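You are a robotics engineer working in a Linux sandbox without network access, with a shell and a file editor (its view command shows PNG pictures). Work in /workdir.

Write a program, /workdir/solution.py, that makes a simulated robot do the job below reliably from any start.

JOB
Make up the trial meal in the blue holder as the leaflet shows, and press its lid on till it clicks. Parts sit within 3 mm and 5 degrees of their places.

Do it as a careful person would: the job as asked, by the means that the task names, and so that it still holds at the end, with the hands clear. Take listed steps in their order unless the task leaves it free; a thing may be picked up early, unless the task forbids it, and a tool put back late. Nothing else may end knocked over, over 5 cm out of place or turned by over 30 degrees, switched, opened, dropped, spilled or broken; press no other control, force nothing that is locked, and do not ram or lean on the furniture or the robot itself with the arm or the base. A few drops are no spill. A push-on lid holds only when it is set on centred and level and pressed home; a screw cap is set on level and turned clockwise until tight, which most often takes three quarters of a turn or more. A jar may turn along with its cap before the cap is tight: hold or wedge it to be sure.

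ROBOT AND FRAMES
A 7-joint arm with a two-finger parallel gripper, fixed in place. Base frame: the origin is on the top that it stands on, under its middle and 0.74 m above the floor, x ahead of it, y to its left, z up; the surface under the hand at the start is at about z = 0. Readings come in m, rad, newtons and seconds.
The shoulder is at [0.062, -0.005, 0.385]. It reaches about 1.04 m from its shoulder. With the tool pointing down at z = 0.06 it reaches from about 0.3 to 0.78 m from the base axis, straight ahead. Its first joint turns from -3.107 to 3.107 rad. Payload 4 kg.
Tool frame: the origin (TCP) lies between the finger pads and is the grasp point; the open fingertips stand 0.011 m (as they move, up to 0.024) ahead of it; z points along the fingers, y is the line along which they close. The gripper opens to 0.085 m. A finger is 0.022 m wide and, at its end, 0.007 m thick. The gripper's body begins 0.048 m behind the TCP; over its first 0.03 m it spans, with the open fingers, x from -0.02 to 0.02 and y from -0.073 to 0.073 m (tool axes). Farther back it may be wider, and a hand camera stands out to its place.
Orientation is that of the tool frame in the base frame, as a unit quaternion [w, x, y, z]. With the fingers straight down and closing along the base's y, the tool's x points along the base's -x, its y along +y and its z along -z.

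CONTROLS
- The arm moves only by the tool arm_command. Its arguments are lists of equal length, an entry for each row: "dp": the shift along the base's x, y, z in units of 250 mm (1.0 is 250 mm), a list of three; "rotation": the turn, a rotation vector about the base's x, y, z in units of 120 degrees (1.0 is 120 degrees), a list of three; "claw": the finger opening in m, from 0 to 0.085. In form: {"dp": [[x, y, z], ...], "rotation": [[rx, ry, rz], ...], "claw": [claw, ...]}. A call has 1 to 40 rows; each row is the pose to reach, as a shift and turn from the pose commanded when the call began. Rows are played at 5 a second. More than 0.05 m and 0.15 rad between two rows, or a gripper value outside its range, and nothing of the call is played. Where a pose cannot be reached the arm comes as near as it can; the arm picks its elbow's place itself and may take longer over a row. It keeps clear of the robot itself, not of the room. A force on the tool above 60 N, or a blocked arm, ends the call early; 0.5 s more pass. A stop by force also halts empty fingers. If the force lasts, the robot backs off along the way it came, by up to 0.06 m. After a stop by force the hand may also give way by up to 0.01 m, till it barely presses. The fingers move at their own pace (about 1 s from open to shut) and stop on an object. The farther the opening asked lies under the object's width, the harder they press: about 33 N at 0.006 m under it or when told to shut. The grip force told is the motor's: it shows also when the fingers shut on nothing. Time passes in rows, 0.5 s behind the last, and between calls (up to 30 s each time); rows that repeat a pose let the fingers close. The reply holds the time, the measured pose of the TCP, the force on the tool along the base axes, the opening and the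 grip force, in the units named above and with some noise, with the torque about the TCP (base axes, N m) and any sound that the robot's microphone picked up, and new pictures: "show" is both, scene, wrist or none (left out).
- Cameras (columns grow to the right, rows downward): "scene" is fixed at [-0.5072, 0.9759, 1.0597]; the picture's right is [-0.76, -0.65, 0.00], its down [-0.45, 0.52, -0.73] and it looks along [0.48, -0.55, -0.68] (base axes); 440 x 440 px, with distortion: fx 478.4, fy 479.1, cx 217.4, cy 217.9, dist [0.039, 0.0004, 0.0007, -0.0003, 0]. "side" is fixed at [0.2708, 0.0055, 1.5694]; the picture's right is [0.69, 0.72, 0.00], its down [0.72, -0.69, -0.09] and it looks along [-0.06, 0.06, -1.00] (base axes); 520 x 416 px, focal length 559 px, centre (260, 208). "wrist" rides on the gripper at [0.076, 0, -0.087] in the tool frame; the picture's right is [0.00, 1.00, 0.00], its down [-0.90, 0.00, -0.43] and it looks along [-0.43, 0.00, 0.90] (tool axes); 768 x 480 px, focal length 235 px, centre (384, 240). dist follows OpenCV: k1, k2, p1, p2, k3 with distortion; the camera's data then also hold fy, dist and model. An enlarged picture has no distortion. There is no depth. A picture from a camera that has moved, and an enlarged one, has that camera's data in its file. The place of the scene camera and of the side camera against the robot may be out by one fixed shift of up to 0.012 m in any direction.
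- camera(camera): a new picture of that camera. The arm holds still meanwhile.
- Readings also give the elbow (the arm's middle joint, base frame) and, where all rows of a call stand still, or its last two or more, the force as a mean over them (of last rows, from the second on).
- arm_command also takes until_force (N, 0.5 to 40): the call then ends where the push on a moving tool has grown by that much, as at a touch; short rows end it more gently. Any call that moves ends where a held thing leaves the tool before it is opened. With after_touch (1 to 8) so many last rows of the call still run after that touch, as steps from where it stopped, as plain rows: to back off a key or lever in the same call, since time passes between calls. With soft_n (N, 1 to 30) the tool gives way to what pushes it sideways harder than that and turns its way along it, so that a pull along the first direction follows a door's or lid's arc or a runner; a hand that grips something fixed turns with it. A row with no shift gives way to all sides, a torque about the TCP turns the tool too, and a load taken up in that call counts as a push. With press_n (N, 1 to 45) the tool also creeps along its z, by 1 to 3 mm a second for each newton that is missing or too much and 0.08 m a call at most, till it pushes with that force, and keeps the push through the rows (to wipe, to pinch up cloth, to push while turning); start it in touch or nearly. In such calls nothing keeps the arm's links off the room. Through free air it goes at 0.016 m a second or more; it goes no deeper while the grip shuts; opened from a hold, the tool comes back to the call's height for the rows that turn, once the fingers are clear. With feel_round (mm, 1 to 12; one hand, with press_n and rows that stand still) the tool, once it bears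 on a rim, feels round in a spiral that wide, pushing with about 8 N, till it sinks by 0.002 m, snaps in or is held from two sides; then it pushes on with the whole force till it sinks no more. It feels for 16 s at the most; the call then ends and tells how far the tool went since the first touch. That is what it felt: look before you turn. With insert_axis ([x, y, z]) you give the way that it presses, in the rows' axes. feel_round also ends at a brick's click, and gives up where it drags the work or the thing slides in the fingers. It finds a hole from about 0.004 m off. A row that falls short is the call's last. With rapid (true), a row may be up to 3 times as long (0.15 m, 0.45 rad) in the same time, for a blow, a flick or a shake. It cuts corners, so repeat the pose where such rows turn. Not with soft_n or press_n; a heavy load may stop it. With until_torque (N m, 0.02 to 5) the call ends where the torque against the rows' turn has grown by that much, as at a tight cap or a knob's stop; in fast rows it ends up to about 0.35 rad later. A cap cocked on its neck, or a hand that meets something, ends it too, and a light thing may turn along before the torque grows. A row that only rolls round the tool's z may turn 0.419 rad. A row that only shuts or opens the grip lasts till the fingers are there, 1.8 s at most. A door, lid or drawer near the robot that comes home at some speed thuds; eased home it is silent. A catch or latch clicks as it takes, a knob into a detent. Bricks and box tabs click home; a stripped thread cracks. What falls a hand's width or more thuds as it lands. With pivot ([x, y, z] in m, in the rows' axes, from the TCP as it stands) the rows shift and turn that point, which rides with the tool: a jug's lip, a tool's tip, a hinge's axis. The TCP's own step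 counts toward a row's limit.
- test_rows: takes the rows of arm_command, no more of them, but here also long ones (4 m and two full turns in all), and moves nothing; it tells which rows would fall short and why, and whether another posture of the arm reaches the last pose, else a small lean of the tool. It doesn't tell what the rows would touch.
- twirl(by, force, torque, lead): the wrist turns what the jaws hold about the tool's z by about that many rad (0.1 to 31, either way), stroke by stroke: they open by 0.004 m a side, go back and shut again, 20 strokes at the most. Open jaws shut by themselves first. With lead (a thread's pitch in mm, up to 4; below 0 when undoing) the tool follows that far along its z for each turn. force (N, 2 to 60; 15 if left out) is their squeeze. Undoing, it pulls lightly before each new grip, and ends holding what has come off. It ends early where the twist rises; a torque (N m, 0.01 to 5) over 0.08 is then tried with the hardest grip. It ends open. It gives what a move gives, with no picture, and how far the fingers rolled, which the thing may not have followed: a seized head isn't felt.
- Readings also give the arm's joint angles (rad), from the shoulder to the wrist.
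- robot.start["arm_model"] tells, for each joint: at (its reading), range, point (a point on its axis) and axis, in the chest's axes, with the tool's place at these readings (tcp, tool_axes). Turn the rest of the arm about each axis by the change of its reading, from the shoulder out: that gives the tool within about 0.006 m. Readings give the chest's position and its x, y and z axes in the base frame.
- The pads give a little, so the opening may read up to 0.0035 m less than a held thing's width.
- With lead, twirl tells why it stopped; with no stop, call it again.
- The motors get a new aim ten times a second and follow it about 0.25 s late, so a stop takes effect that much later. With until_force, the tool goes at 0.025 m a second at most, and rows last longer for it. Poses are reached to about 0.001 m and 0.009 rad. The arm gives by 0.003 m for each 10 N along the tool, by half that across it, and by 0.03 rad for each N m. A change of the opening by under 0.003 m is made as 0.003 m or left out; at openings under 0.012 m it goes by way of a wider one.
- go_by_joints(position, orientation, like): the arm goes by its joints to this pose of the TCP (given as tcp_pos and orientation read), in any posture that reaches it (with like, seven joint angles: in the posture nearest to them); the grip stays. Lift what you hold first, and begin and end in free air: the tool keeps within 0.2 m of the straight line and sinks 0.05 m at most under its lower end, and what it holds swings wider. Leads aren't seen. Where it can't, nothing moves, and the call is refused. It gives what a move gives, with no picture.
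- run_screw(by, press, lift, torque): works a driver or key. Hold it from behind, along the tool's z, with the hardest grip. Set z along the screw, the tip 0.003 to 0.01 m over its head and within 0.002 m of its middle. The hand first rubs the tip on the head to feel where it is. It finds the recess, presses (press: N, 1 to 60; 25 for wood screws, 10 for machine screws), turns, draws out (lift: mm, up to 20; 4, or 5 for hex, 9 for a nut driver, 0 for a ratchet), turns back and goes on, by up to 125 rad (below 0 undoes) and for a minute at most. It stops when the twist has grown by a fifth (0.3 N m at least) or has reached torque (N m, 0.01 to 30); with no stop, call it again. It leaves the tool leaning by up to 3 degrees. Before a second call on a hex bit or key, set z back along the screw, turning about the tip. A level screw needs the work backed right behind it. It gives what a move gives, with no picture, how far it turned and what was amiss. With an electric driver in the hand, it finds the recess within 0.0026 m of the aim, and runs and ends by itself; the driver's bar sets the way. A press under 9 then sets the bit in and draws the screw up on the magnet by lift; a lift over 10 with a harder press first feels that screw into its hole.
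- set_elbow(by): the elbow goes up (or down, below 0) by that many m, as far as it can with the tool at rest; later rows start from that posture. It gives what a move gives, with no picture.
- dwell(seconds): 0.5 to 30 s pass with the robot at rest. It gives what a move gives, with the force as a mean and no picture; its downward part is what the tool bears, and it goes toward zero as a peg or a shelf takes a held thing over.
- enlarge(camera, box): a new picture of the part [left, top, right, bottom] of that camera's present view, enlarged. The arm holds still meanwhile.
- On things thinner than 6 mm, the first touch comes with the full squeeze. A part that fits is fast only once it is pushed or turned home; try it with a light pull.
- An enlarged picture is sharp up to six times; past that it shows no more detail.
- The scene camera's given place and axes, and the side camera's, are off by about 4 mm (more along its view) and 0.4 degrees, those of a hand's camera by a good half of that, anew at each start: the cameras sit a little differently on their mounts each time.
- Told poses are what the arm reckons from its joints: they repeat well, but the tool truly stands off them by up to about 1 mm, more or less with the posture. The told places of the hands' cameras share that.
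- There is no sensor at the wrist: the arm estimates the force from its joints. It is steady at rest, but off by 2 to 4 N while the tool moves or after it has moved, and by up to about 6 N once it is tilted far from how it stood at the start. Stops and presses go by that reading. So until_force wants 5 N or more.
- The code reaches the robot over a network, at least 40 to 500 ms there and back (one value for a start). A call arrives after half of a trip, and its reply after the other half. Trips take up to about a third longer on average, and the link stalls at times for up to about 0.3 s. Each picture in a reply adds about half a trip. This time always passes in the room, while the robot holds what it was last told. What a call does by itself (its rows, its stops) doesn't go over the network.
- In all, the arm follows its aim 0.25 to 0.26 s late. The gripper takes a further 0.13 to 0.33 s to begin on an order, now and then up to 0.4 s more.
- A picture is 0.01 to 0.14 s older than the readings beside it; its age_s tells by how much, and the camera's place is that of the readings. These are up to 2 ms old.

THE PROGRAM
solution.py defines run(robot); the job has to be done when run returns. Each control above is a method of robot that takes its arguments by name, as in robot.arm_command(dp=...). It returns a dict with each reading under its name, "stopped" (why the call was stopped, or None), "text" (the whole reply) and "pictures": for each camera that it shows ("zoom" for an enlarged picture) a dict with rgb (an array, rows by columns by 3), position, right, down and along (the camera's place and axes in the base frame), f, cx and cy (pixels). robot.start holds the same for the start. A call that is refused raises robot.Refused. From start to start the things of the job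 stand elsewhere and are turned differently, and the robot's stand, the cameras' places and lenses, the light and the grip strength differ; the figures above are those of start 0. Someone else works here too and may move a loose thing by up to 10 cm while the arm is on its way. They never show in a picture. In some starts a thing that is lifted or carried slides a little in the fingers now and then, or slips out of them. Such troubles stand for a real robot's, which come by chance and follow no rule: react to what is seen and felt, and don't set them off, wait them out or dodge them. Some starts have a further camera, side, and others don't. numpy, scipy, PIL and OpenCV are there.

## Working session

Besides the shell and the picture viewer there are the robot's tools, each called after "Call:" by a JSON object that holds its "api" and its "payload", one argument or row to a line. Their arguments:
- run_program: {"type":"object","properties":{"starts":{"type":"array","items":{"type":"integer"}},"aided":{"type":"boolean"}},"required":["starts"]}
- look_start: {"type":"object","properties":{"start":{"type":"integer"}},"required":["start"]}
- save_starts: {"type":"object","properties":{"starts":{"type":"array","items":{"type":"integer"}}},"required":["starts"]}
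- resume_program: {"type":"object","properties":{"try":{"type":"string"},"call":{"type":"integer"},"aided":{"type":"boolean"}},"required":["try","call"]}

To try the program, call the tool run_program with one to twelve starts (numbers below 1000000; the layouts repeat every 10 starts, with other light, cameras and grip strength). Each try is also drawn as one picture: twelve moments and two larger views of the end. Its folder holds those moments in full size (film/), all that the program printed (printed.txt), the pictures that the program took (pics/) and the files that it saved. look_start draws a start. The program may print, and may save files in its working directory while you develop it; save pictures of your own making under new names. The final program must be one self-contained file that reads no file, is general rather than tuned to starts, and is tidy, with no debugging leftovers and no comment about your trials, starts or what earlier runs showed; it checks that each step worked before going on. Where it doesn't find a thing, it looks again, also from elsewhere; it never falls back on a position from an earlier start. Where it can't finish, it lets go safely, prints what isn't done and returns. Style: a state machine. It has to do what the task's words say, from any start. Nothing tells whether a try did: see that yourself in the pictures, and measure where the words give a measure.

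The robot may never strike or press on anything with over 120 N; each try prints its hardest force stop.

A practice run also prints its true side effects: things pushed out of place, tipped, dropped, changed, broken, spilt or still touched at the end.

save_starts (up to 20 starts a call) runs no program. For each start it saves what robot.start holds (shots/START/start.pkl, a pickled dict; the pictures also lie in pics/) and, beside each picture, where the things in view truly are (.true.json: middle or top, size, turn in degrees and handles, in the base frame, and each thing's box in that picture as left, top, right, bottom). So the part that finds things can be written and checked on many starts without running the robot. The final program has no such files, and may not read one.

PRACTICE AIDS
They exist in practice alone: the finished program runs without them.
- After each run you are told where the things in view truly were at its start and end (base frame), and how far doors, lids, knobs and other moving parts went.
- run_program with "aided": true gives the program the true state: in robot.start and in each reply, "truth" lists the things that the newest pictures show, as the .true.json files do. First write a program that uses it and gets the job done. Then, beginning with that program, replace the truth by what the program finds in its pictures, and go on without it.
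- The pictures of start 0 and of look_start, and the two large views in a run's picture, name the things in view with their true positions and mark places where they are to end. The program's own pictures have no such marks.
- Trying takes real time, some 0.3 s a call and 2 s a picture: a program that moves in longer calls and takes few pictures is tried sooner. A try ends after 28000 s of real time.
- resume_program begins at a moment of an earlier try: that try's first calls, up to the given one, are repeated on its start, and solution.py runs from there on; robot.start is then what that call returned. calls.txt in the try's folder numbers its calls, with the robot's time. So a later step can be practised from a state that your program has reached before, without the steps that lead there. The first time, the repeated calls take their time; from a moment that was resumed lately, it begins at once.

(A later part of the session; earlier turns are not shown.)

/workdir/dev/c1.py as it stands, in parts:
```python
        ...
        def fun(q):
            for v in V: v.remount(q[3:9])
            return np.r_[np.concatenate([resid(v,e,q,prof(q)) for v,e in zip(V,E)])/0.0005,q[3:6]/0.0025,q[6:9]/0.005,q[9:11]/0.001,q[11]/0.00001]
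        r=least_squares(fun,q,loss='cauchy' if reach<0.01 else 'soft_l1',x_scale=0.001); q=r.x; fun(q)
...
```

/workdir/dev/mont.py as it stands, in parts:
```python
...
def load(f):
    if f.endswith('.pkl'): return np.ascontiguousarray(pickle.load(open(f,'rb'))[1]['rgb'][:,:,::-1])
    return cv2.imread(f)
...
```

View /workdir/v/a.png

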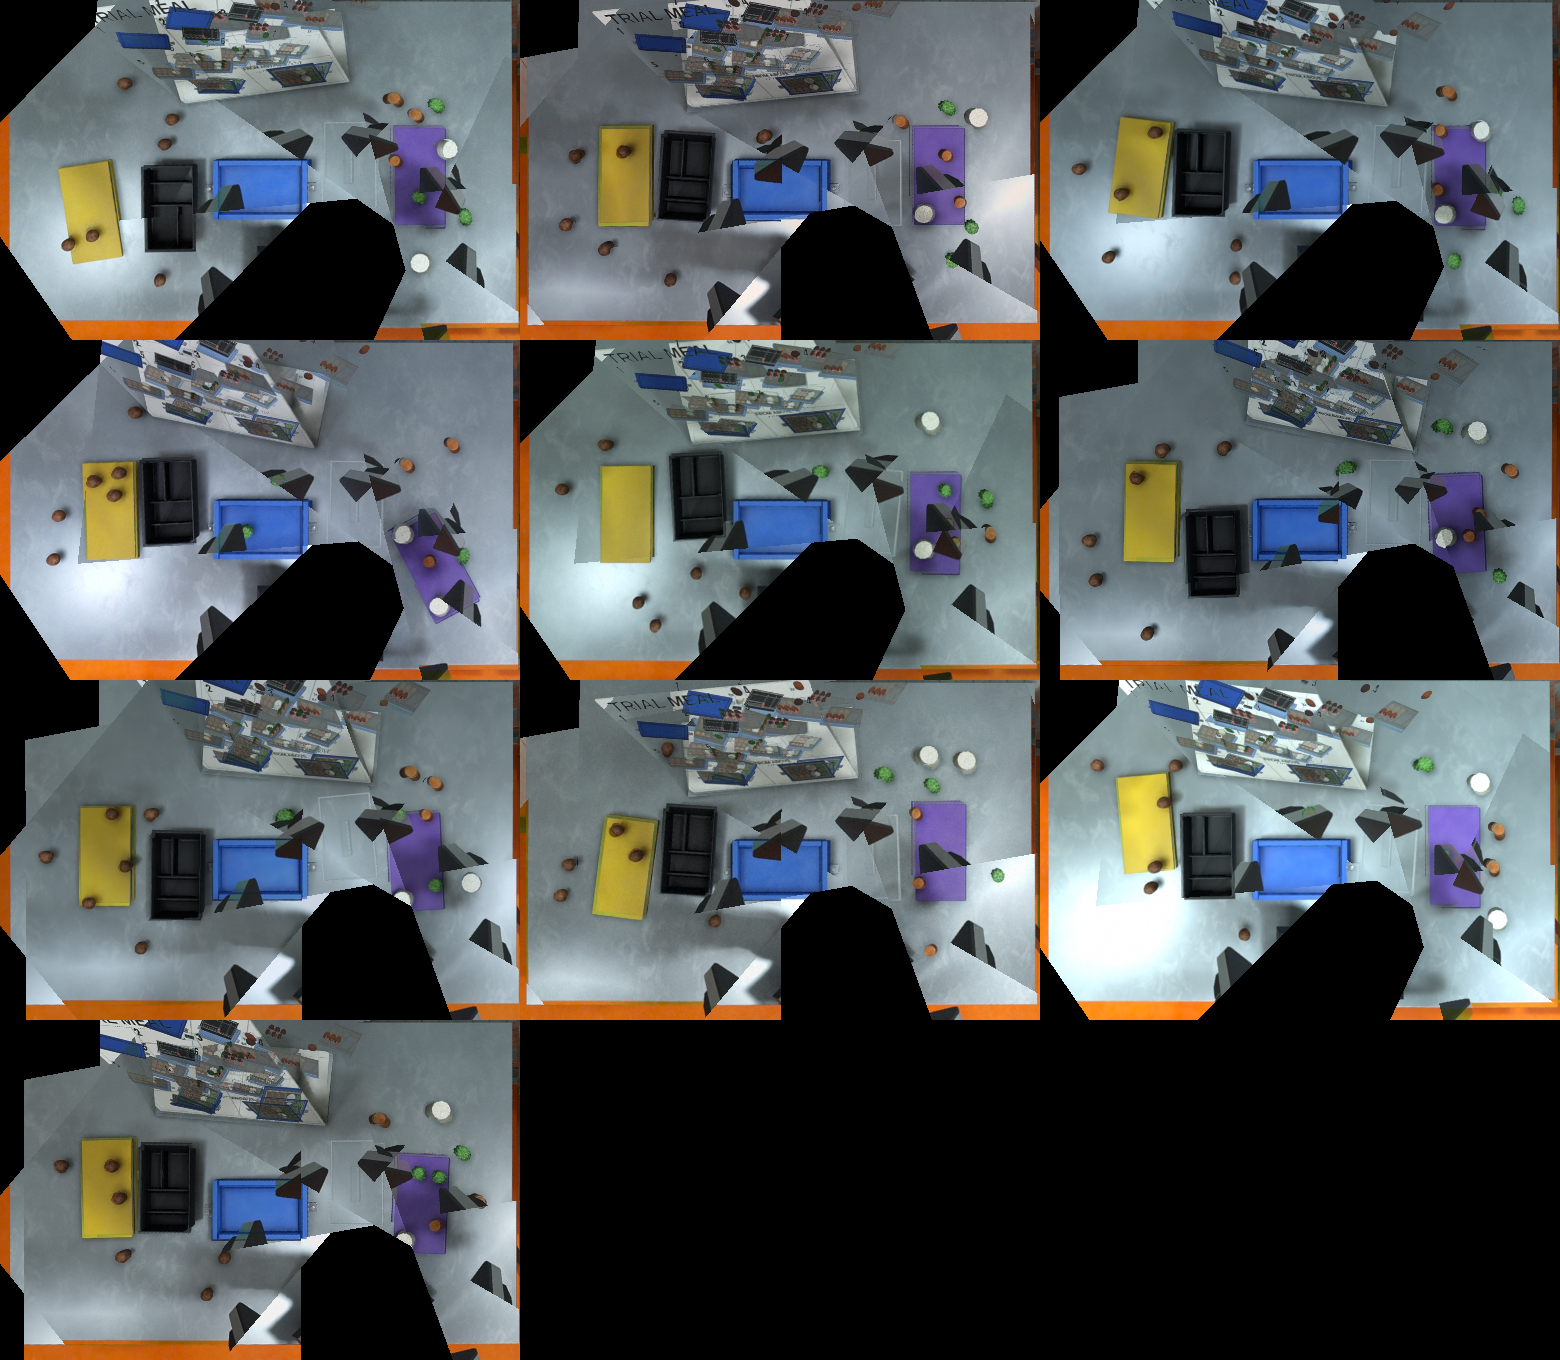

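```bash
cd /workdir; cat dev/mont.py; python3 - <<'E'
import pickle,json,glob
s=pickle.load(open('shots/0/start.pkl','rb'))
for k,v in s.items():
    if k not in('pictures','text'): print(k,v)
print({k:{a:b for a,b in v.items() if a!='rgb'} for k,v in s['pictures'].items()})
t=json.load(open(glob.glob('shots/0/pics/*scene.true.json')[0]))
for x in t['things']: print(x)
E
ls runs/010_start20 runs/011_start8 runs/005_start4
```

```text
import sys,cv2,numpy as np,pickle
def load(f):
    if f.endswith('.pkl'): return np.ascontiguousarray(pickle.load(open(f,'rb'))[1]['rgb'][:,:,::-1])
    return cv2.imread(f)
def mont(out,files,cols=2,gamma=1.0,scale=1.0):
    ims=[load(f) if isinstance(f,str) else f for f in files]
    if gamma!=1: ims=[(255*(i/255.)**gamma).astype(np.uint8) for i in ims]
    if scale!=1: ims=[cv2.resize(i,None,fx=scale,fy=scale,interpolation=cv2.INTER_AREA if scale<1 else cv2.INTER_CUBIC) for i in ims]
    H=max(i.shape[0] for i in ims);W=max(i.shape[1] for i in ims)
    rows=(len(ims)+cols-1)//cols
    M=np.zeros((rows*H,cols*W,3),np.uint8)
    for k,i in enumerate(ims):
        i=i.copy()
        if isinstance(files[k],str): cv2.putText(i,files[k].split('/')[-1],(4,14),0,0.5,(0,0,255),1)
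        M[k//cols*H:k//cols*H+i.shape[0],k%cols*W:k%cols*W+i.shape[1]]=i
    cv2.imwrite(out,M)
if __name__=='__main__':
    mont(sys.argv[1],sys.argv[5:],int(sys.argv[2]),float(sys.argv[3]),float(sys.argv[4]))
stopped None
time_s 0.0
tcp_pos [0.5323, -0.11, 0.3097]
orientation [0.0, 0.0, 1.0, 0.001]
wrist_force [0.0, 0.0, 0.0]
wrist_torque [0.0, 0.0, 0.0]
gripper_width 0.0851
grip_force 0.1
joint angles [0.307, 0.609, 0.89, 1.539, -0.492, 1.23, -2.48]
elbow [0.2961, 0.0672, 0.7269]
chest position [0.0001, -0.0, 0.3848]
chest axes [[1.0, 0.0, 0.0], [0.0, 1.0, 0.0], [0.0, 0.0, 1.0]]
arm_model {'at': [0.307, 0.60912, 0.89064, 1.53973, -0.49218, 1.23063, -2.47959], 'range': [[-3.05433, 3.05433], [-2.19911, 2.19911], [-3.05433, 3.05433], [0.03491, 2.53073], [-3.05433, 3.05433], [-2.04204, 2.04204], [-3.05433, 3.05433]], 'point': [[0.06, 0.0, -0.1283], [0.0616, -0.0051, 0.0], [0.1783, 0.0252, 0.1726], [0.2957, 0.0666, 0.3423], [0.4533, -0.0491, 0.2698], [0.5321, -0.1104, 0.2344], [0.5322, -0.1101, 0.067]], 'axis': [[0.0, 0.0, 1.0], [-0.3022, 0.9532, 0.0], [-0.5454, -0.1729, -0.8202], [0.4178, 0.7922, -0.4448], [-0.7433, 0.5796, 0.3341], [0.6151, 0.7885, 0.0007], [0.0, -0.0009, 1.0]], 'slides': [False, False, False, False, False, False, False], 'tcp': [0.5322, -0.11, -0.0751], 'tool_axes': [[-1.0, 0.0005, 0.0], [0.0005, 1.0, 0.0009], [0.0, 0.0009, -1.0]]}
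{'scene': {'position': array([-0.5072,  0.9759,  1.0597]), 'right': array([-0.7564, -0.6542,  0.    ]), 'down': array([-0.4459,  0.5156, -0.7317]), 'along': array([ 0.4786, -0.5534, -0.6816]), 'f': 478.4, 'cx': 217.4, 'cy': 217.9, 'fy': 479.1, 'dist': array([ 0.039 ,  0.0004,  0.0007, -0.0003,  0.    ]), 'model': 'radial', 'age_s': 0.034}, 'wrist': {'position': array([ 0.456 , -0.111 ,  0.3966]), 'right': array([-3.0e-04,  1.0e+00,  2.8e-03]), 'down': array([ 0.9027, -0.001 ,  0.4302]), 'along': array([ 0.4302,  0.0027, -0.9027]), 'f': 235.2, 'cx': 384.0, 'cy': 240.0, 'age_s': 0.042}, 'side': {'position': array([0.2708, 0.0055, 1.5694]), 'right': array([0.6936, 0.7203, 0.    ]), 'down': array([ 0.7174, -0.6908, -0.09  ]), 'along': array([-0.0648,  0.0624, -0.9959]), 'f': 558.9, 'cx': 260.0, 'cy': 208.0, 'age_s': 0.049}}
{'name': 'four-part tray', 'centre': [0.199, 0.423, 0.019], 'size': [0.214, 0.126, 0.038], 'yaw': 1.0, 'tilt': 0, 'foot_top_z': [0.0, 0.038], 'box': [115, 241, 200, 310]}
{'name': 'frozen meatball', 'centre': [0.106, 0.678, 0.025], 'size': [0.031, 0.029, 0.03], 'yaw': 57.0, 'tilt': 0, 'foot_top_z': [0.01, 0.04], 'box': [101, 348, 114, 361]}
{'name': 'frozen meatball', 'centre': [0.127, 0.619, 0.025], 'size': [0.031, 0.029, 0.03], 'yaw': 115.0, 'tilt': 0, 'foot_top_z': [0.01, 0.04], 'box': [114, 327, 128, 340]}
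{'name': 'frozen meatball', 'centre': [0.354, 0.442, 0.015], 'size': [0.031, 0.029, 0.03], 'yaw': -57.0, 'tilt': 0, 'foot_top_z': [0.0, 0.03], 'box': [112, 248, 122, 258]}
{'name': 'frozen meatball', 'centre': [0.418, 0.423, 0.015], 'size': [0.031, 0.029, 0.03], 'yaw': 11.0, 'tilt': 0, 'foot_top_z': [0.0, 0.03], 'box': [103, 235, 113, 245]}
{'name': 'frozen meatball', 'centre': [0.011, 0.453, 0.015], 'size': [0.031, 0.029, 0.03], 'yaw': 4.0, 'tilt': 0, 'foot_top_z': [0.0, 0.03], 'box': [194, 313, 205, 325]}
{'name': 'frozen meatball', 'centre': [0.508, 0.543, 0.015], 'size': [0.031, 0.029, 0.03], 'yaw': -48.0, 'tilt': 0, 'foot_top_z': [0.0, 0.03], 'box': [51, 242, 62, 252]}
{'name': 'gravy pellet', 'centre': [0.472, -0.136, 0.01], 'size': [0.03, 0.03, 0.019], 'yaw': -159.0, 'tilt': 0, 'foot_top_z': [0.0, 0.019], 'box': [211, 149, 219, 157]}
{'name': 'gravy pellet', 'centre': [0.43, -0.189, 0.01], 'size': [0.03, 0.03, 0.019], 'yaw': -180.0, 'tilt': 0, 'foot_top_z': [0.0, 0.019], 'box': [229, 148, 237, 156]}
{'name': 'gravy pellet', 'centre': [0.313, -0.138, 0.02], 'size': [0.03, 0.03, 0.019], 'yaw': 14.0, 'tilt': 0, 'foot_top_z': [0.01, 0.029], 'box': [245, 164, 253, 173]}
{'name': 'rice portion', 'centre': [0.342, -0.268, 0.02], 'size': [0.047, 0.047, 0.024], 'yaw': -29.0, 'tilt': 23, 'foot_top_z': [-0.004, 0.043], 'box': [258, 144, 271, 154]}
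{'name': 'rice portion', 'centre': [0.057, -0.2, 0.012], 'size': [0.047, 0.047, 0.024], 'yaw': -4.0, 'tilt': 0, 'foot_top_z': [0.0, 0.024]}
{'name': 'pea portion', 'centre': [0.174, -0.313, 0.011], 'size': [0.033, 0.032, 0.022], 'yaw': 148.0, 'tilt': 0, 'foot_top_z': [0.0, 0.022]}
{'name': 'pea portion', 'centre': [0.456, -0.242, 0.011], 'size': [0.033, 0.032, 0.022], 'yaw': -39.0, 'tilt': 0, 'foot_top_z': [0.0, 0.022], 'box': [232, 138, 241, 147]}
{'name': 'pea portion', 'centre': [0.222, -0.198, 0.021], 'size': [0.033, 0.032, 0.022], 'yaw': 122.0, 'tilt': 0, 'foot_top_z': [0.01, 0.032]}
{'name': 'clear lid', 'centre': [0.3, -0.02, 0.013], 'size': [0.221, 0.133, 0.025], 'yaw': 0.0, 'tilt': 0, 'foot_top_z': [0.0, 0.025], 'box': [195, 167, 267, 213]}
runs/005_start4:
all.pkl
ball.pkl
ball2.pkl
base.pkl
base2.pkl
calls.txt
film
film.png
gravy.pkl
grip0_0.pkl
grip0_15.pkl
grip0_30.pkl
grip0_48.pkl
grip0_60.pkl
grip0_85.pkl
grip1_30.pkl
gripside.pkl
gripside2.pkl
gripw_0.pkl
gripw_15.pkl
gripw_30.pkl
gripw_48.pkl
gripw_60.pkl
gripw_85.pkl
holder0.pkl
holder1.pkl
holder2.pkl
holder3.pkl
leaf.pkl
leafz0.pkl
leafz1.pkl
leafz2.pkl
leafz3.pkl
leafz4.pkl
lid0.pkl
lid1.pkl
lid2.pkl
lid3.pkl
pea.pkl
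pics
printed.txt
rice.pkl
rice2.pkl
solution.py

runs/010_start20:
calls.txt
film
film.png
fing0.pkl
fing1.pkl
fing2.pkl
fing30.pkl
full1.pkl
full3.pkl
holder0.pkl
holder1.pkl
holder2.pkl
lid0.pkl
lid1.pkl
lid2.pkl
pics
printed.txt
solution.py
sur0.pkl
sur1.pkl
sur2.pkl
sur3.pkl
sur4.pkl
sur5.pkl
tray0.pkl
tray1.pkl
tray2.pkl

runs/011_start8:
calls.txt
closed0.pkl
closed1.pkl
film
film.png
hand0.pkl
hand1.pkl
lgrip.pkl
lhover.pkl
llift.pkl
log.txt
lon.pkl
lover.pkl
pics
printed.txt
seated0.pkl
seated1.pkl
seated2.pkl
solution.py
tgrip.pkl
thover.pkl
tlift.pkl
```

```bash
cd /workdir; python3 dev/mont.py v/a.png 3 1 0.68 runs/005_start4/{pea,gravy,rice,rice2,ball,ball2}.pkl runs/009_start2/{open0,held0,held3,held5,held7,end}.pkl; python3 dev/mont.py v/b.png 3 1 0.68 runs/010_start20/{full1,full3,holder0,lid0,lid1,tray0}.pkl runs/011_start8/{thover,seated0,seated1,lover,lon,closed0}.pkl
```

```text
(no output)
```

View /workdir/v/a.png

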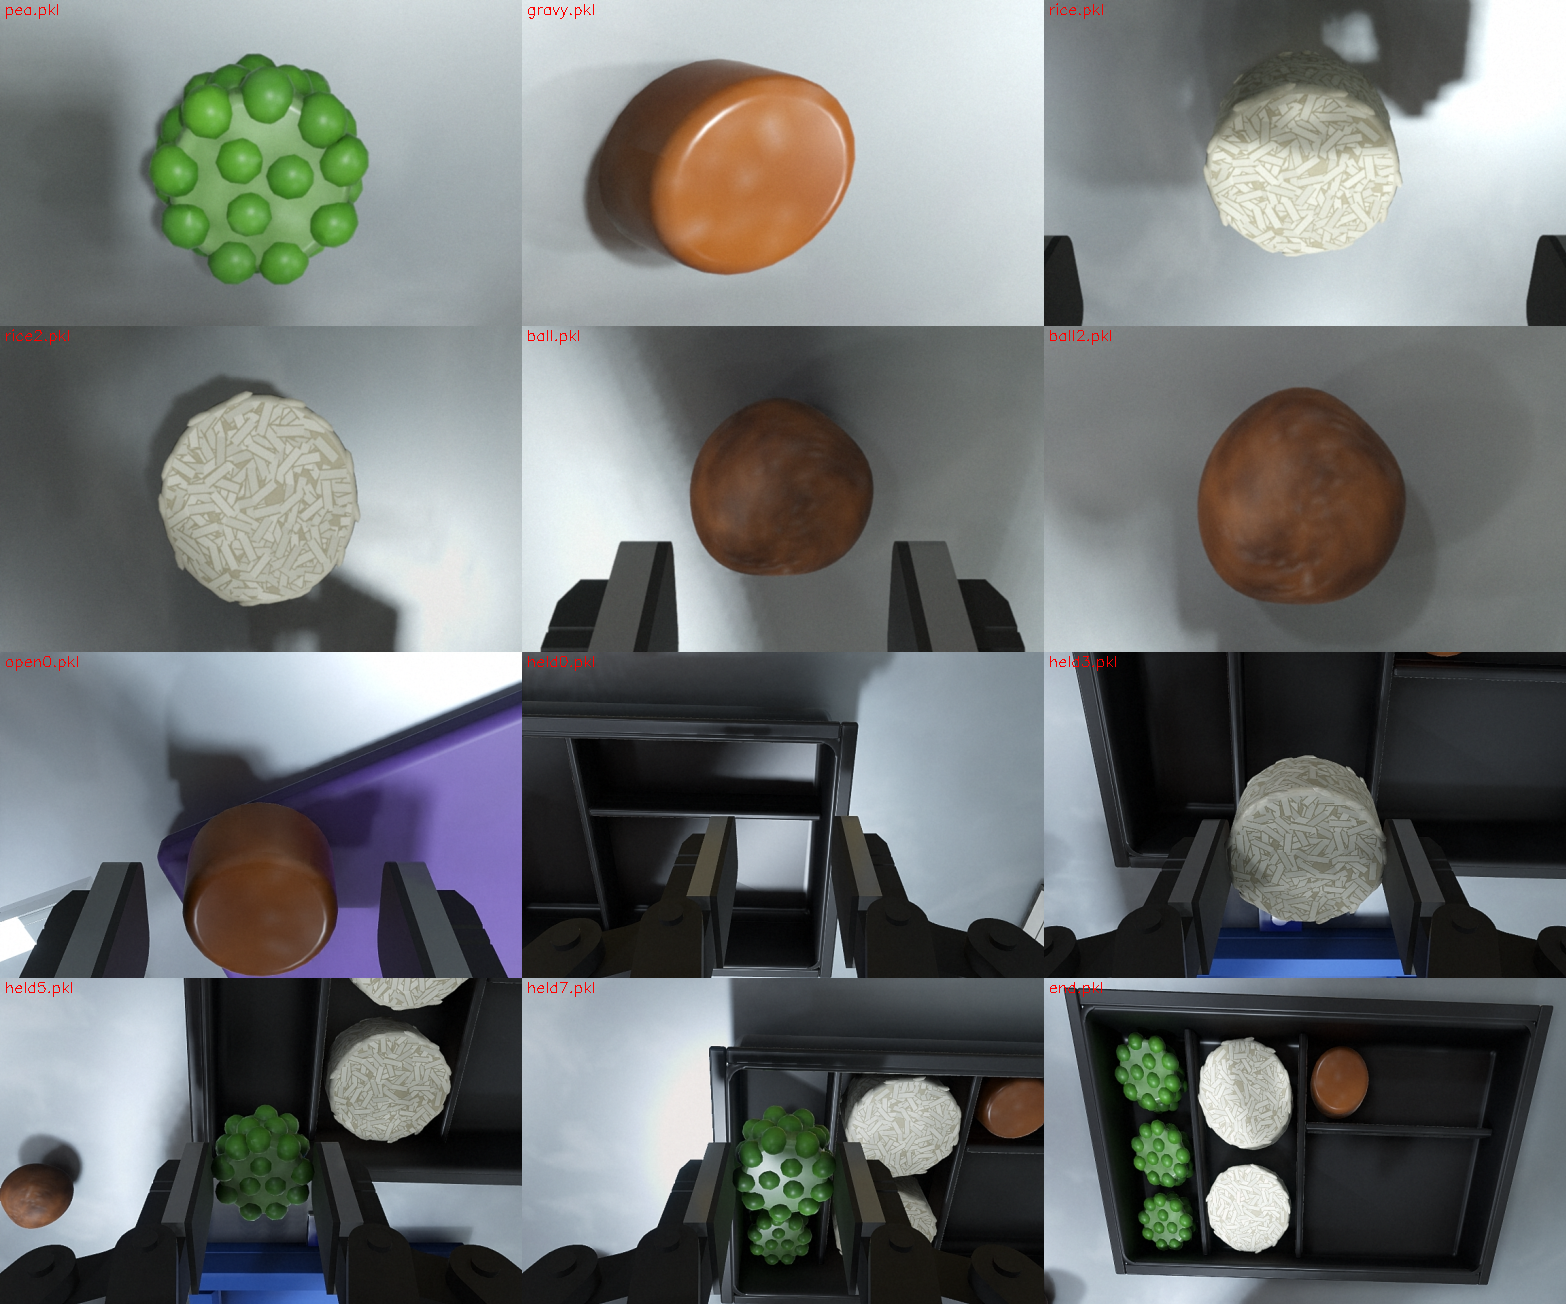

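View /workdir/v/b.png

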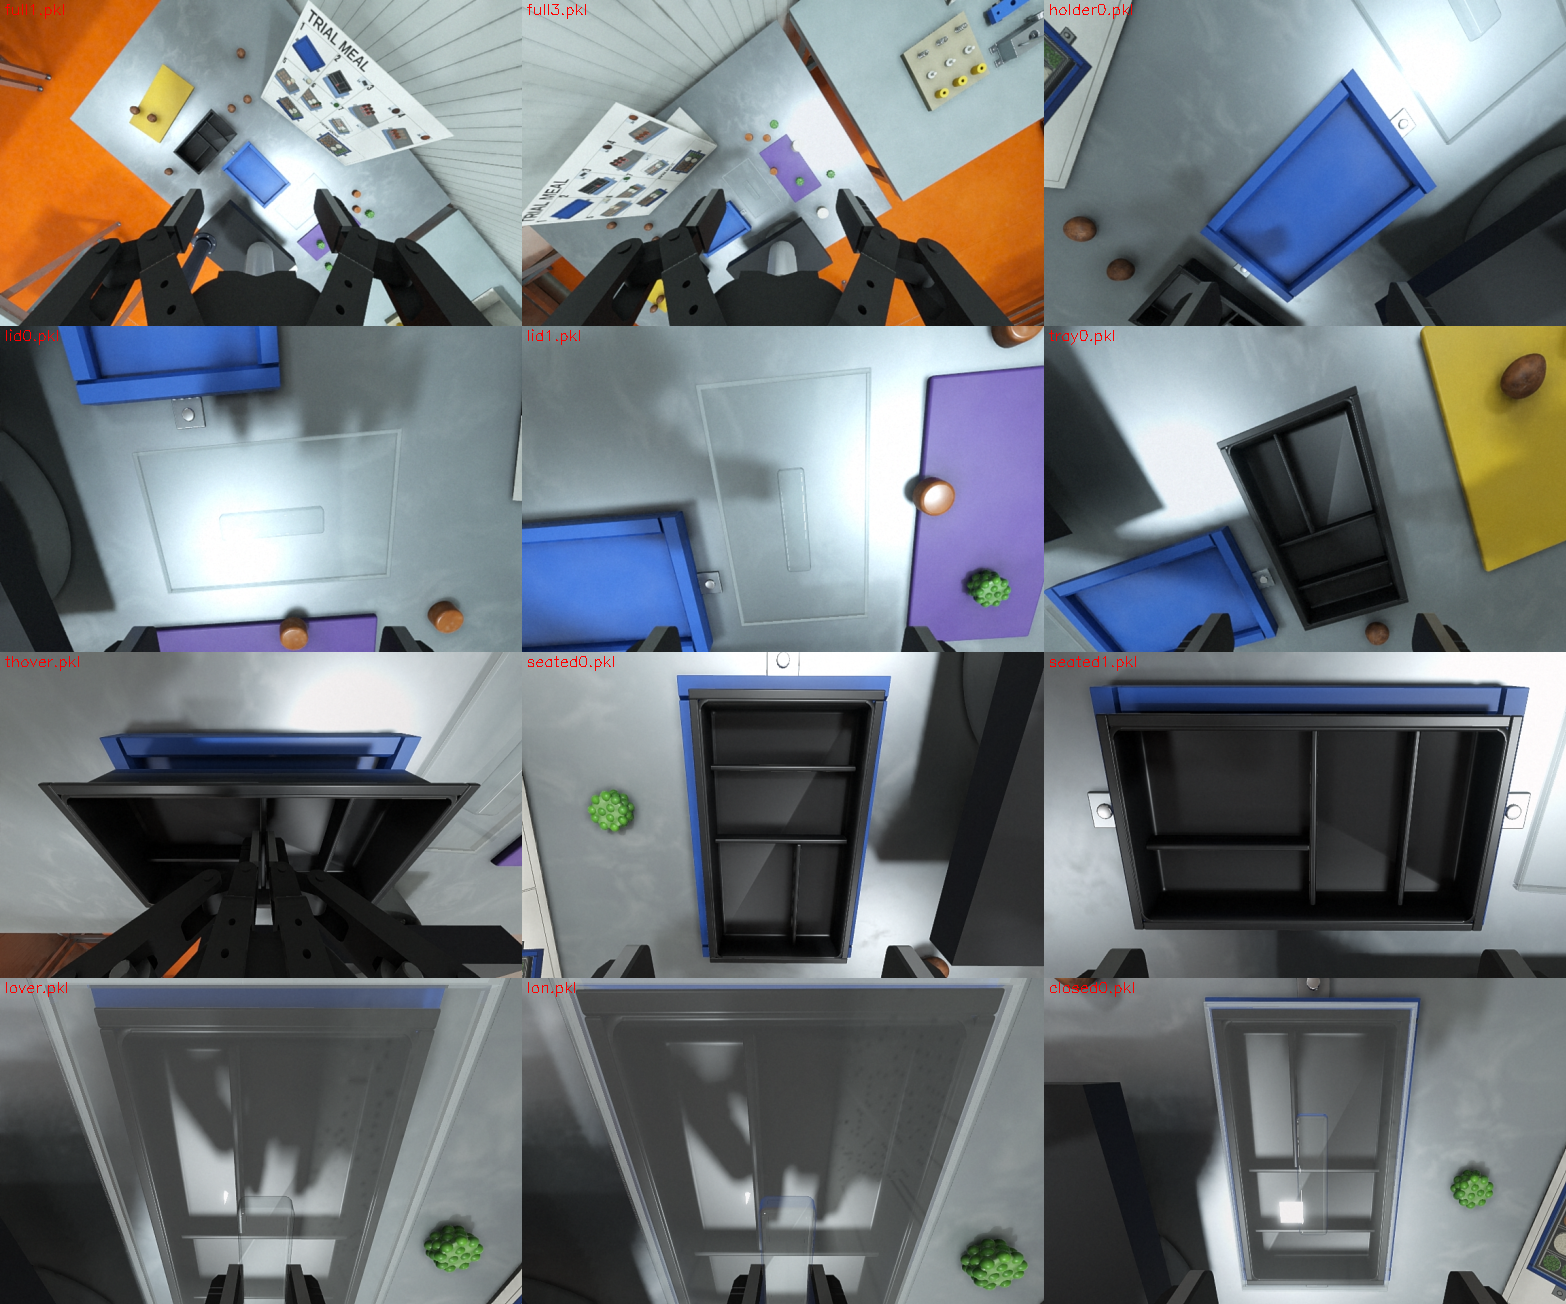

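```bash
cd /workdir; python3 dev/mont.py v/a.png 2 1 1 runs/005_start4/{leaf,leafz0,leafz1,leafz2,leafz3,leafz4}.pkl
```

```text
(no output)
```

View /workdir/v/a.png

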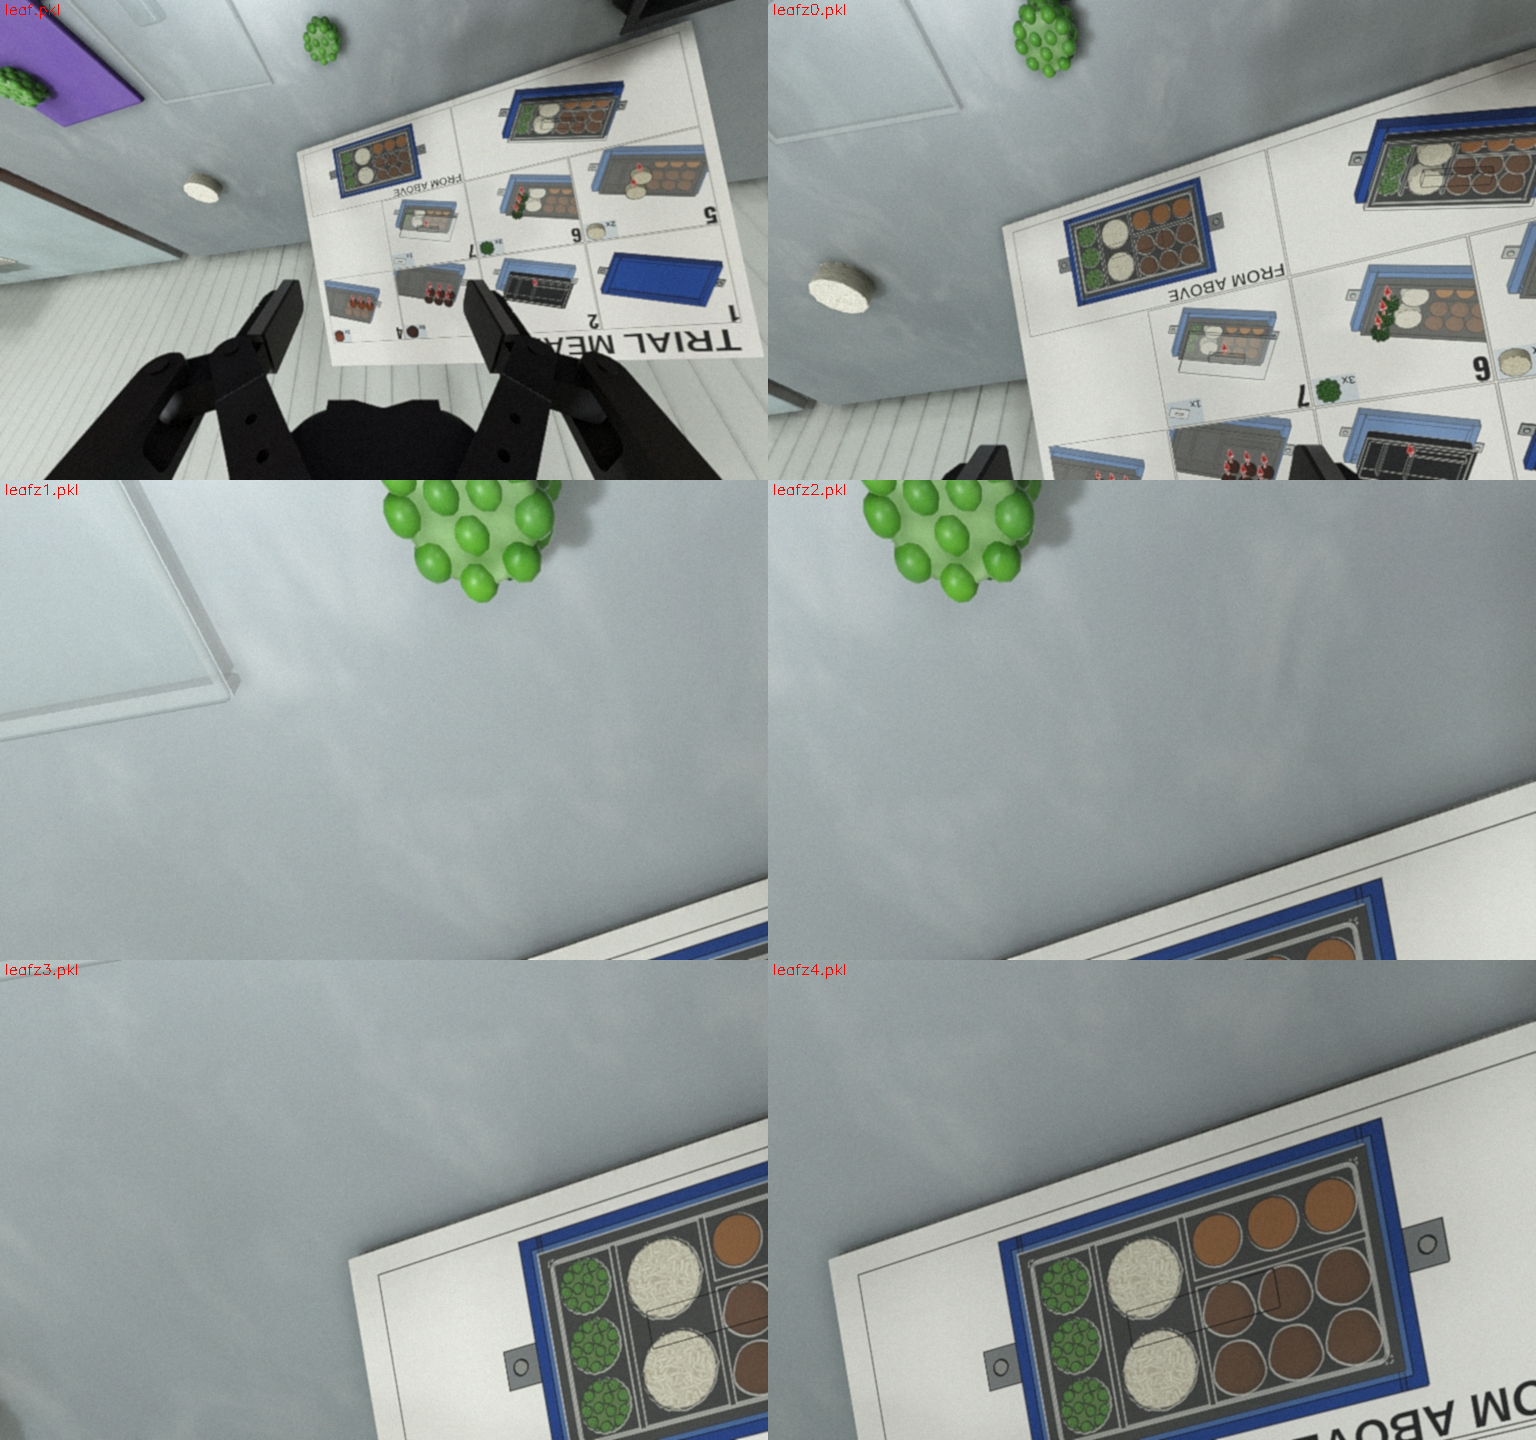

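```bash
cd /workdir; head -20 runs/010_start20/printed.txt | cut -c1-260; sed -n '/^def run/,$p' runs/010_start20/solution.py; cd dev; sed -i 's#q\[9:11\]/0.001#q[9:11]/0.00001#' c1.py; cd ..; python3 dev/c1.py; grep -h "short" runs/*/printed.txt runs/*/calls.txt runs/*/log.txt | head -5 | cut -c1-600
```

```text
at [0.4512 0.3029 0.42  ] err mm [-0.3  0.2  0.2] rot [ 0.11 -0.11  0.  ] q [0.494, 0.464, -0.276, 1.227, 0.122, 1.464, 2.388] F [-0.2, 0.6, 0.1] w 0.0852 0.0 t 1.8
REFUSED [0.09304134 0.37766428 0.51629421] [ 1.48 -0.04  0.    1.57 -0.    1.34  0.  ] True it found no way there; nothing moved
arc [0.3281 0.2681 0.5163] err mm [0.1 0.1 0.4] q [0.674, -0.035, -0.103, 1.574, -0.007, 1.339, 0.012] w 0.0852 t 8.9
arc [0.4377 0.033  0.5163] err mm [ 0.2 -0.   0.1] q [0.319, -0.042, 0.227, 1.58, 0.007, 1.342, -0.003] w 0.0852 t 13.3
arc [ 0.3705 -0.2174  0.5163] err mm [-0.6  0.1  0.2] q [-0.026, -0.059, 0.55, 1.588, 0.044, 1.344, -0.037] w 0.0852 t 17.1
arc [ 0.1581 -0.3662  0.5163] err mm [-0.2  0.6 -0.1] q [-0.236, -0.11, 0.97, 1.597, 0.115, 1.349, -0.105] w 0.0852 t 21.4
arc [-0.1002 -0.3436  0.5163] err mm [-0.2  0.2  0. ] q [-0.56, -0.236, 1.166, 1.606, 0.29, 1.374, -0.283] w 0.0852 t 25.1
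holder 0.25200000405311584 0.20100000500679016 0.23600000143051147 0.12600000202655792 90.0
arc [0.252 0.201 0.4  ] err mm [-0.3  0.2  0.7] q [0.641, -0.045, -0.157, 1.922, -0.007, 1.267, 0.012] w 0.0852 t 38.4
arc [0.252 0.201 0.2  ] err mm [ 0.2  0.2 -0.2] q [0.745, 0.314, -0.072, 2.328, 0.047, 0.504, -0.049] w 0.0852 t 40.8
time_s: 42.0
tcp_pos: [0.2522, 0.2012, 0.2001]
orientation: [0.001, 0.92, 0.392, -0.002]
wrist_force: [1.5, -0.4, 0.8]
wrist_torque: [0.15, 0.23, 0.05]
gripper_width: 0.0852
grip_force: 0.0
joint angles: [0.745, 0.314, -0.072, 2.33, 0.047, 0.504, -0.049]
elbow: [0.1589, 0.084, 0.7849]
out of reach, approached as far as the arm can: row 1
def run(robot):
    a=Arm(robot); pi=np.pi
    T0=robot.start['truth']
    a.go(a.p*[1,1,0]+[0,0,0.42])
    S=[]
    azs=np.radians([85,45,5,-35,-75,-115])
    for k,az in enumerate(azs):
        R=pose(az,np.radians(-15)); cam=np.array([0.06+0.43*np.cos(az),0.43*np.sin(az),0.62]); p=cam-R@[0.076,0,-0.087]
        if k==0: jgo(a,p,R)
        else: arc(a,p,az,np.radians(-15))
        S.append(a.snap(f'sur{k}',box=[144,0,624,300]))
        if k in (1,3): a.snap(f'full{k}')
    votes=0
    for c in S[:5]:
        im,P=rectify(c,[0.3,0.1,0.015],0.7,0.8,0.002); r=im.astype(int)
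        votes=votes+((r[...,2]>r[...,0]*1.8+10)&(r[...,2]>r[...,1]*1.3))
    n,l,st,ce=cv2.connectedComponentsWithStats((votes>=2).astype(np.uint8)); k=1+np.argmax(st[1:,4])
    (x,y),(w,h),an=cv2.minAreaRect(P[l==k][:,:2].astype(np.float32)); print('holder',x,y,w,h,an)
    az=np.arctan2(y,x-0.06); r=max(np.hypot(y,x-0.06),0.235); p=np.array([0.06+r*np.cos(az),r*np.sin(az),0.2])
    arc(a,p+[0,0,0.2],az,0); arc(a,p,az,0)
    print(robot.set_elbow(by=0.3)['text'])
    for k,g in enumerate((-pi/2,0,pi/2)):
        arc(a,p,az+g,0); a.go(hold=2); zoom(a,f'holder{k}',[x,y,0.012],[0.13,0.13,0.012]); print('W',a.last['gripper_width'])
        a.snap(f'fing{k}',box=[264,190,504,340])
    a.go(claw=0.03,hold=2); a.snap('fing30',box=[320,210,448,290]); print('W30',a.last['gripper_width'])
    a.go(claw=0.0,hold=2); a.snap('fing0',box=[320,210,448,290]); a.go(claw=0.085,hold=2)
    for name in ('lid','tray'):
        t=[t for t in T0 if name in t['name']][0]; c=np.array(t['centre']); az=np.arctan2(c[1],c[0]-0.06); r=max(np.hypot(c[1],c[0]-0.06),0.235)
        p=np.array([0.06+r*np.cos(az),r*np.sin(az),0.2])
        if name=='tray': arc(a,[0.06+0.27*np.cos(az),0.27*np.sin(az),0.2],az,0)
        for k,g in enumerate((pi/2,0,-pi/2)):
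            arc(a,p,az+g,0); a.go(hold=2); zoom(a,f'{name}{k}',c,[0.125,0.125,0.015])
20 [239.98 200.18] 89.94 mount [ 1.51 -0.56 -2.35] [ 0.1  -0.06 -0.01] dims [-0.  0. -0.] mad 0.08 finger [ 8.58 -0.08 24.  ] [365.5 321.5] 130
21 [311.29 -28.23] 45.04 mount [ 0.01 -0.61 -3.61] [ 0.32  0.01 -0.01] dims [ 0. -0. -0.] mad 0.06 finger [ 8.73 -0.03 24.  ] [384.  313.5] 131
22 [240.29 200.08] 90.16 mount [ 0.14  1.1  -5.11] [ 0.23  0.06 -0.03] dims [-0.  0. -0.] mad 0.11 finger [ 8.37  0.36 24.  ] [388.  299.5] 127
23 [240.77 200.84] 90.31 mount [ 2.83 -0.97 -5.35] [ 0.39 -0.05  0.02] dims [-0.  0. -0.] mad 0.12 finger [ 9.    0.28 24.  ] [356.  311.5] 129
24 [239.35 150.1 ] 90.22 mount [-2.09  1.78  0.23] [-0.1   0.1   0.02] dims [-0.  0. -0.] mad 0.15 finger [ 8.59 -0.25 24.  ] [406.5 303.5] 134
25 [381.42  42.03] 44.93 mount [ 1.9  -1.36 -3.83] [-0.12 -0.08 -0.03] dims [ 0. -0.  0.] mad 0.07 finger [ 7.18 -0.1  24.  ] [361.  346.5] 129
26 [381.14  42.53] 44.98 mount [-0.29  1.83  0.52] [ 0.08 -0.2  -0.05] dims [ 0. -0.  0.] mad 0.12 finger [ 7.57 -0.54 24.  ] [376.5 308.5] 134
27 [311.04 -27.68] 45.13 mount [-0.57  1.68  0.07] [ 0.18 -0.03 -0.01] dims [ 0. -0. -0.] mad 0.1 finger [ 8.07 -0.45 24.  ] [384.5 302.5] 134
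28 [239.8  150.54] 89.92 mount [ 3.74  0.87 -5.07] [ 0.27 -0.01  0.02] dims [-0.  0. -0.] mad 0.14 finger [ 8.77  2.38 24.  ] [369.5 297.5] 74
29 [381.2   42.61] 45.18 mount [-1.58 -0.19 -1.96] [ 0.17 -0.19 -0.09] dims [-0.  0. -0.] mad 0.07 finger [ 8.1  -0.22 24.  ] [394.  320.5] 131
TEST [0.072, -0.16, 0.047] 16 {'stopped': None, 'text': 'would fall short: row 5, 6, 7 (row 5: joint 6, 7 at its end (1 is at the shoulder); short by 0.05 m and 1.396 rad; another posture of the arm reaches the last pose)', 'would fall short': 'row 5, 6, 7 (row 5: joint 6, 7 at its end (1 is at the shoulder); short by 0.05 m and 1.396 rad; another posture of the arm reaches the last pose)', 'pictures': {}}
TEST [0.072, -0.16, 0.047] 22 {'stopped': None, 'text': 'would fall short: row 5, 6, 7 (row 5: joint 6, 7 at its end (1 is at the shoulder); short by 0.05 m and 1.396 rad; another posture of the arm reaches the last pose)', 'would fall short': 'row 5, 6, 7 (row 5: joint 6, 7 at its end (1 is at the shoulder); short by 0.05 m and 1.396 rad; another posture of the arm reaches the last pose)', 'pictures': {}}
TEST [-0.097, -0.152, 0.035] 8 {'stopped': None, 'text': 'would fall short: row 4, 5, 6, 7 (row 4: joint 6, 7 at its end (1 is at the shoulder); short by 0.064 m and 1.326 rad; another posture of the arm reaches the last pose)', 'would fall short': 'row 4, 5, 6, 7 (row 4: joint 6, 7 at its end (1 is at the shoulder); short by 0.064 m and 1.326 rad; another posture of the arm reaches the last pose)', 'pictures': {}}
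TEST [-0.097, -0.152, 0.035] 18 {'stopped': None, 'text': 'would fall short: row 4, 5, 6, 7 (row 4: joint 6, 7 at its end (1 is at the shoulder); short by 0.064 m and 1.326 rad; another posture of the arm reaches the last pose)', 'would fall short': 'row 4, 5, 6, 7 (row 4: joint 6, 7 at its end (1 is at the shoulder); short by 0.064 m and 1.326 rad; another posture of the arm reaches the last pose)', 'pictures': {}}
TEST [0.815, 0.319, 0.034] -15 {'stopped': None, 'text': 'would fall short: row 7 (row 7: joint 4 at its end (1 is at the shoulder); short by 0.02 m and 0.0 rad; no clear posture reaches the last pose from here; it does with the tool turned by [0.105, -0.244, 0.0] rad about the base axes)', 'would fall short': 'row 7 (row 7: joint 4 at its end (1 is at the shoulder); short by 0.02 m and 0.0 rad; no clear posture reaches the last pose from here; it does with the tool turned by [0.105, -0.244, 0.0] rad about the base axes)', 'pictures': {}}
```

```bash
cd /workdir; ls runs/011_start8/pics | head -8; cat runs/011_start8/pics/$(ls runs/011_start8/pics | grep json | sed -n 5p); echo; head -12 runs/011_start8/calls.txt | cut -c1-200; du -sh runs; df -h . | tail -1; grep -B12 -A6 "out of reach" runs/010_start20/printed.txt | cut -c1-200 | head -40; python3 - <<'E'
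import pickle
o=pickle.load(open('runs/011_start8/seated0.pkl','rb'))
print({k:v for k,v in o[2].items() if k!='truth'}); print(o[2]['truth'][:2])
E
```

```text
000_scene.json
000_scene.png
000_side.json
000_side.png
000_wrist.json
000_wrist.png
005_zoom.json
005_zoom.png
{"position": [-0.1135, 1.3248, 0.8496], "right": [-0.9195, -0.3932, 0.0], "down": [-0.2073, 0.4849, -0.8496], "along": [0.3341, -0.7812, -0.5274], "f": 1364.6, "cx": 215.0, "cy": 210.4, "age_s": 0.075}
1 7.1 s go_by_joints
2 9.1 s arm_command
3 11.2 s arm_command
4 11.5 s enlarge
5 15.5 s arm_command
6 15.9 s enlarge
7 16.4 s test_rows
8 16.7 s test_rows
9 17.0 s test_rows
10 17.3 s test_rows
11 17.6 s test_rows
12 17.9 s test_rows
618M	runs
/dev/vda        252G  2.1G   80G   3% /
holder 0.25200000405311584 0.20100000500679016 0.23600000143051147 0.12600000202655792 90.0
arc [0.252 0.201 0.4  ] err mm [-0.3  0.2  0.7] q [0.641, -0.045, -0.157, 1.922, -0.007, 1.267, 0.012] w 0.0852 t 38.4
arc [0.252 0.201 0.2  ] err mm [ 0.2  0.2 -0.2] q [0.745, 0.314, -0.072, 2.328, 0.047, 0.504, -0.049] w 0.0852 t 40.8
time_s: 42.0
tcp_pos: [0.2522, 0.2012, 0.2001]
orientation: [0.001, 0.92, 0.392, -0.002]
wrist_force: [1.5, -0.4, 0.8]
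wrist_torque: [0.15, 0.23, 0.05]
gripper_width: 0.0852
grip_force: 0.0
joint angles: [0.745, 0.314, -0.072, 2.33, 0.047, 0.504, -0.049]
elbow: [0.1589, 0.084, 0.7849]
out of reach, approached as far as the arm can: row 1
chest position: [-0.0001, -0.0, 0.3848]
chest axes: [[1.0, 0.0, 0.0], [0.0, 1.0, 0.0], [0.0, 0.0, 1.0]]
arc [0.252 0.201 0.2  ] err mm [-0.  -0.2  0.3] q [1.075, 0.312, 0.34, 2.346, -0.218, 0.51, -1.321] w 0.0852 t 45.8
at [0.252 0.201 0.2  ] err mm [-0.1  0.1  0.3] rot [0.15 0.06 0.11] q [1.075, 0.311, 0.339, 2.346, -0.218, 0.51, -1.321] F [0.3, 0.3, 0.6] w 0.0852 0.0 t 47.2
W 0.0852
arc [0.252 0.201 0.2  ] err mm [-0.1  0.6  0. ] q [0.735, 0.312, -0.093, 2.332, 0.07, 0.497, -0.079] w 0.0852 t 52.1
{'stopped': None, 'text': '1.99 times; it has an f, cx and cy of its own', '1.99 times; it has an f, cx and cy of its own': ''}
[{'name': 'four-part tray', 'centre': [0.239, 0.15, 0.027], 'size': [0.214, 0.126, 0.038], 'yaw': -90.0, 'tilt': 0, 'foot_top_z': [0.008, 0.046]}, {'name': 'frozen meatball', 'centre': [0.506, 0.662, 0.015], 'size': [0.031, 0.029, 0.03], 'yaw': -156.0, 'tilt': 0, 'foot_top_z': [0.0, 0.03]}]
```

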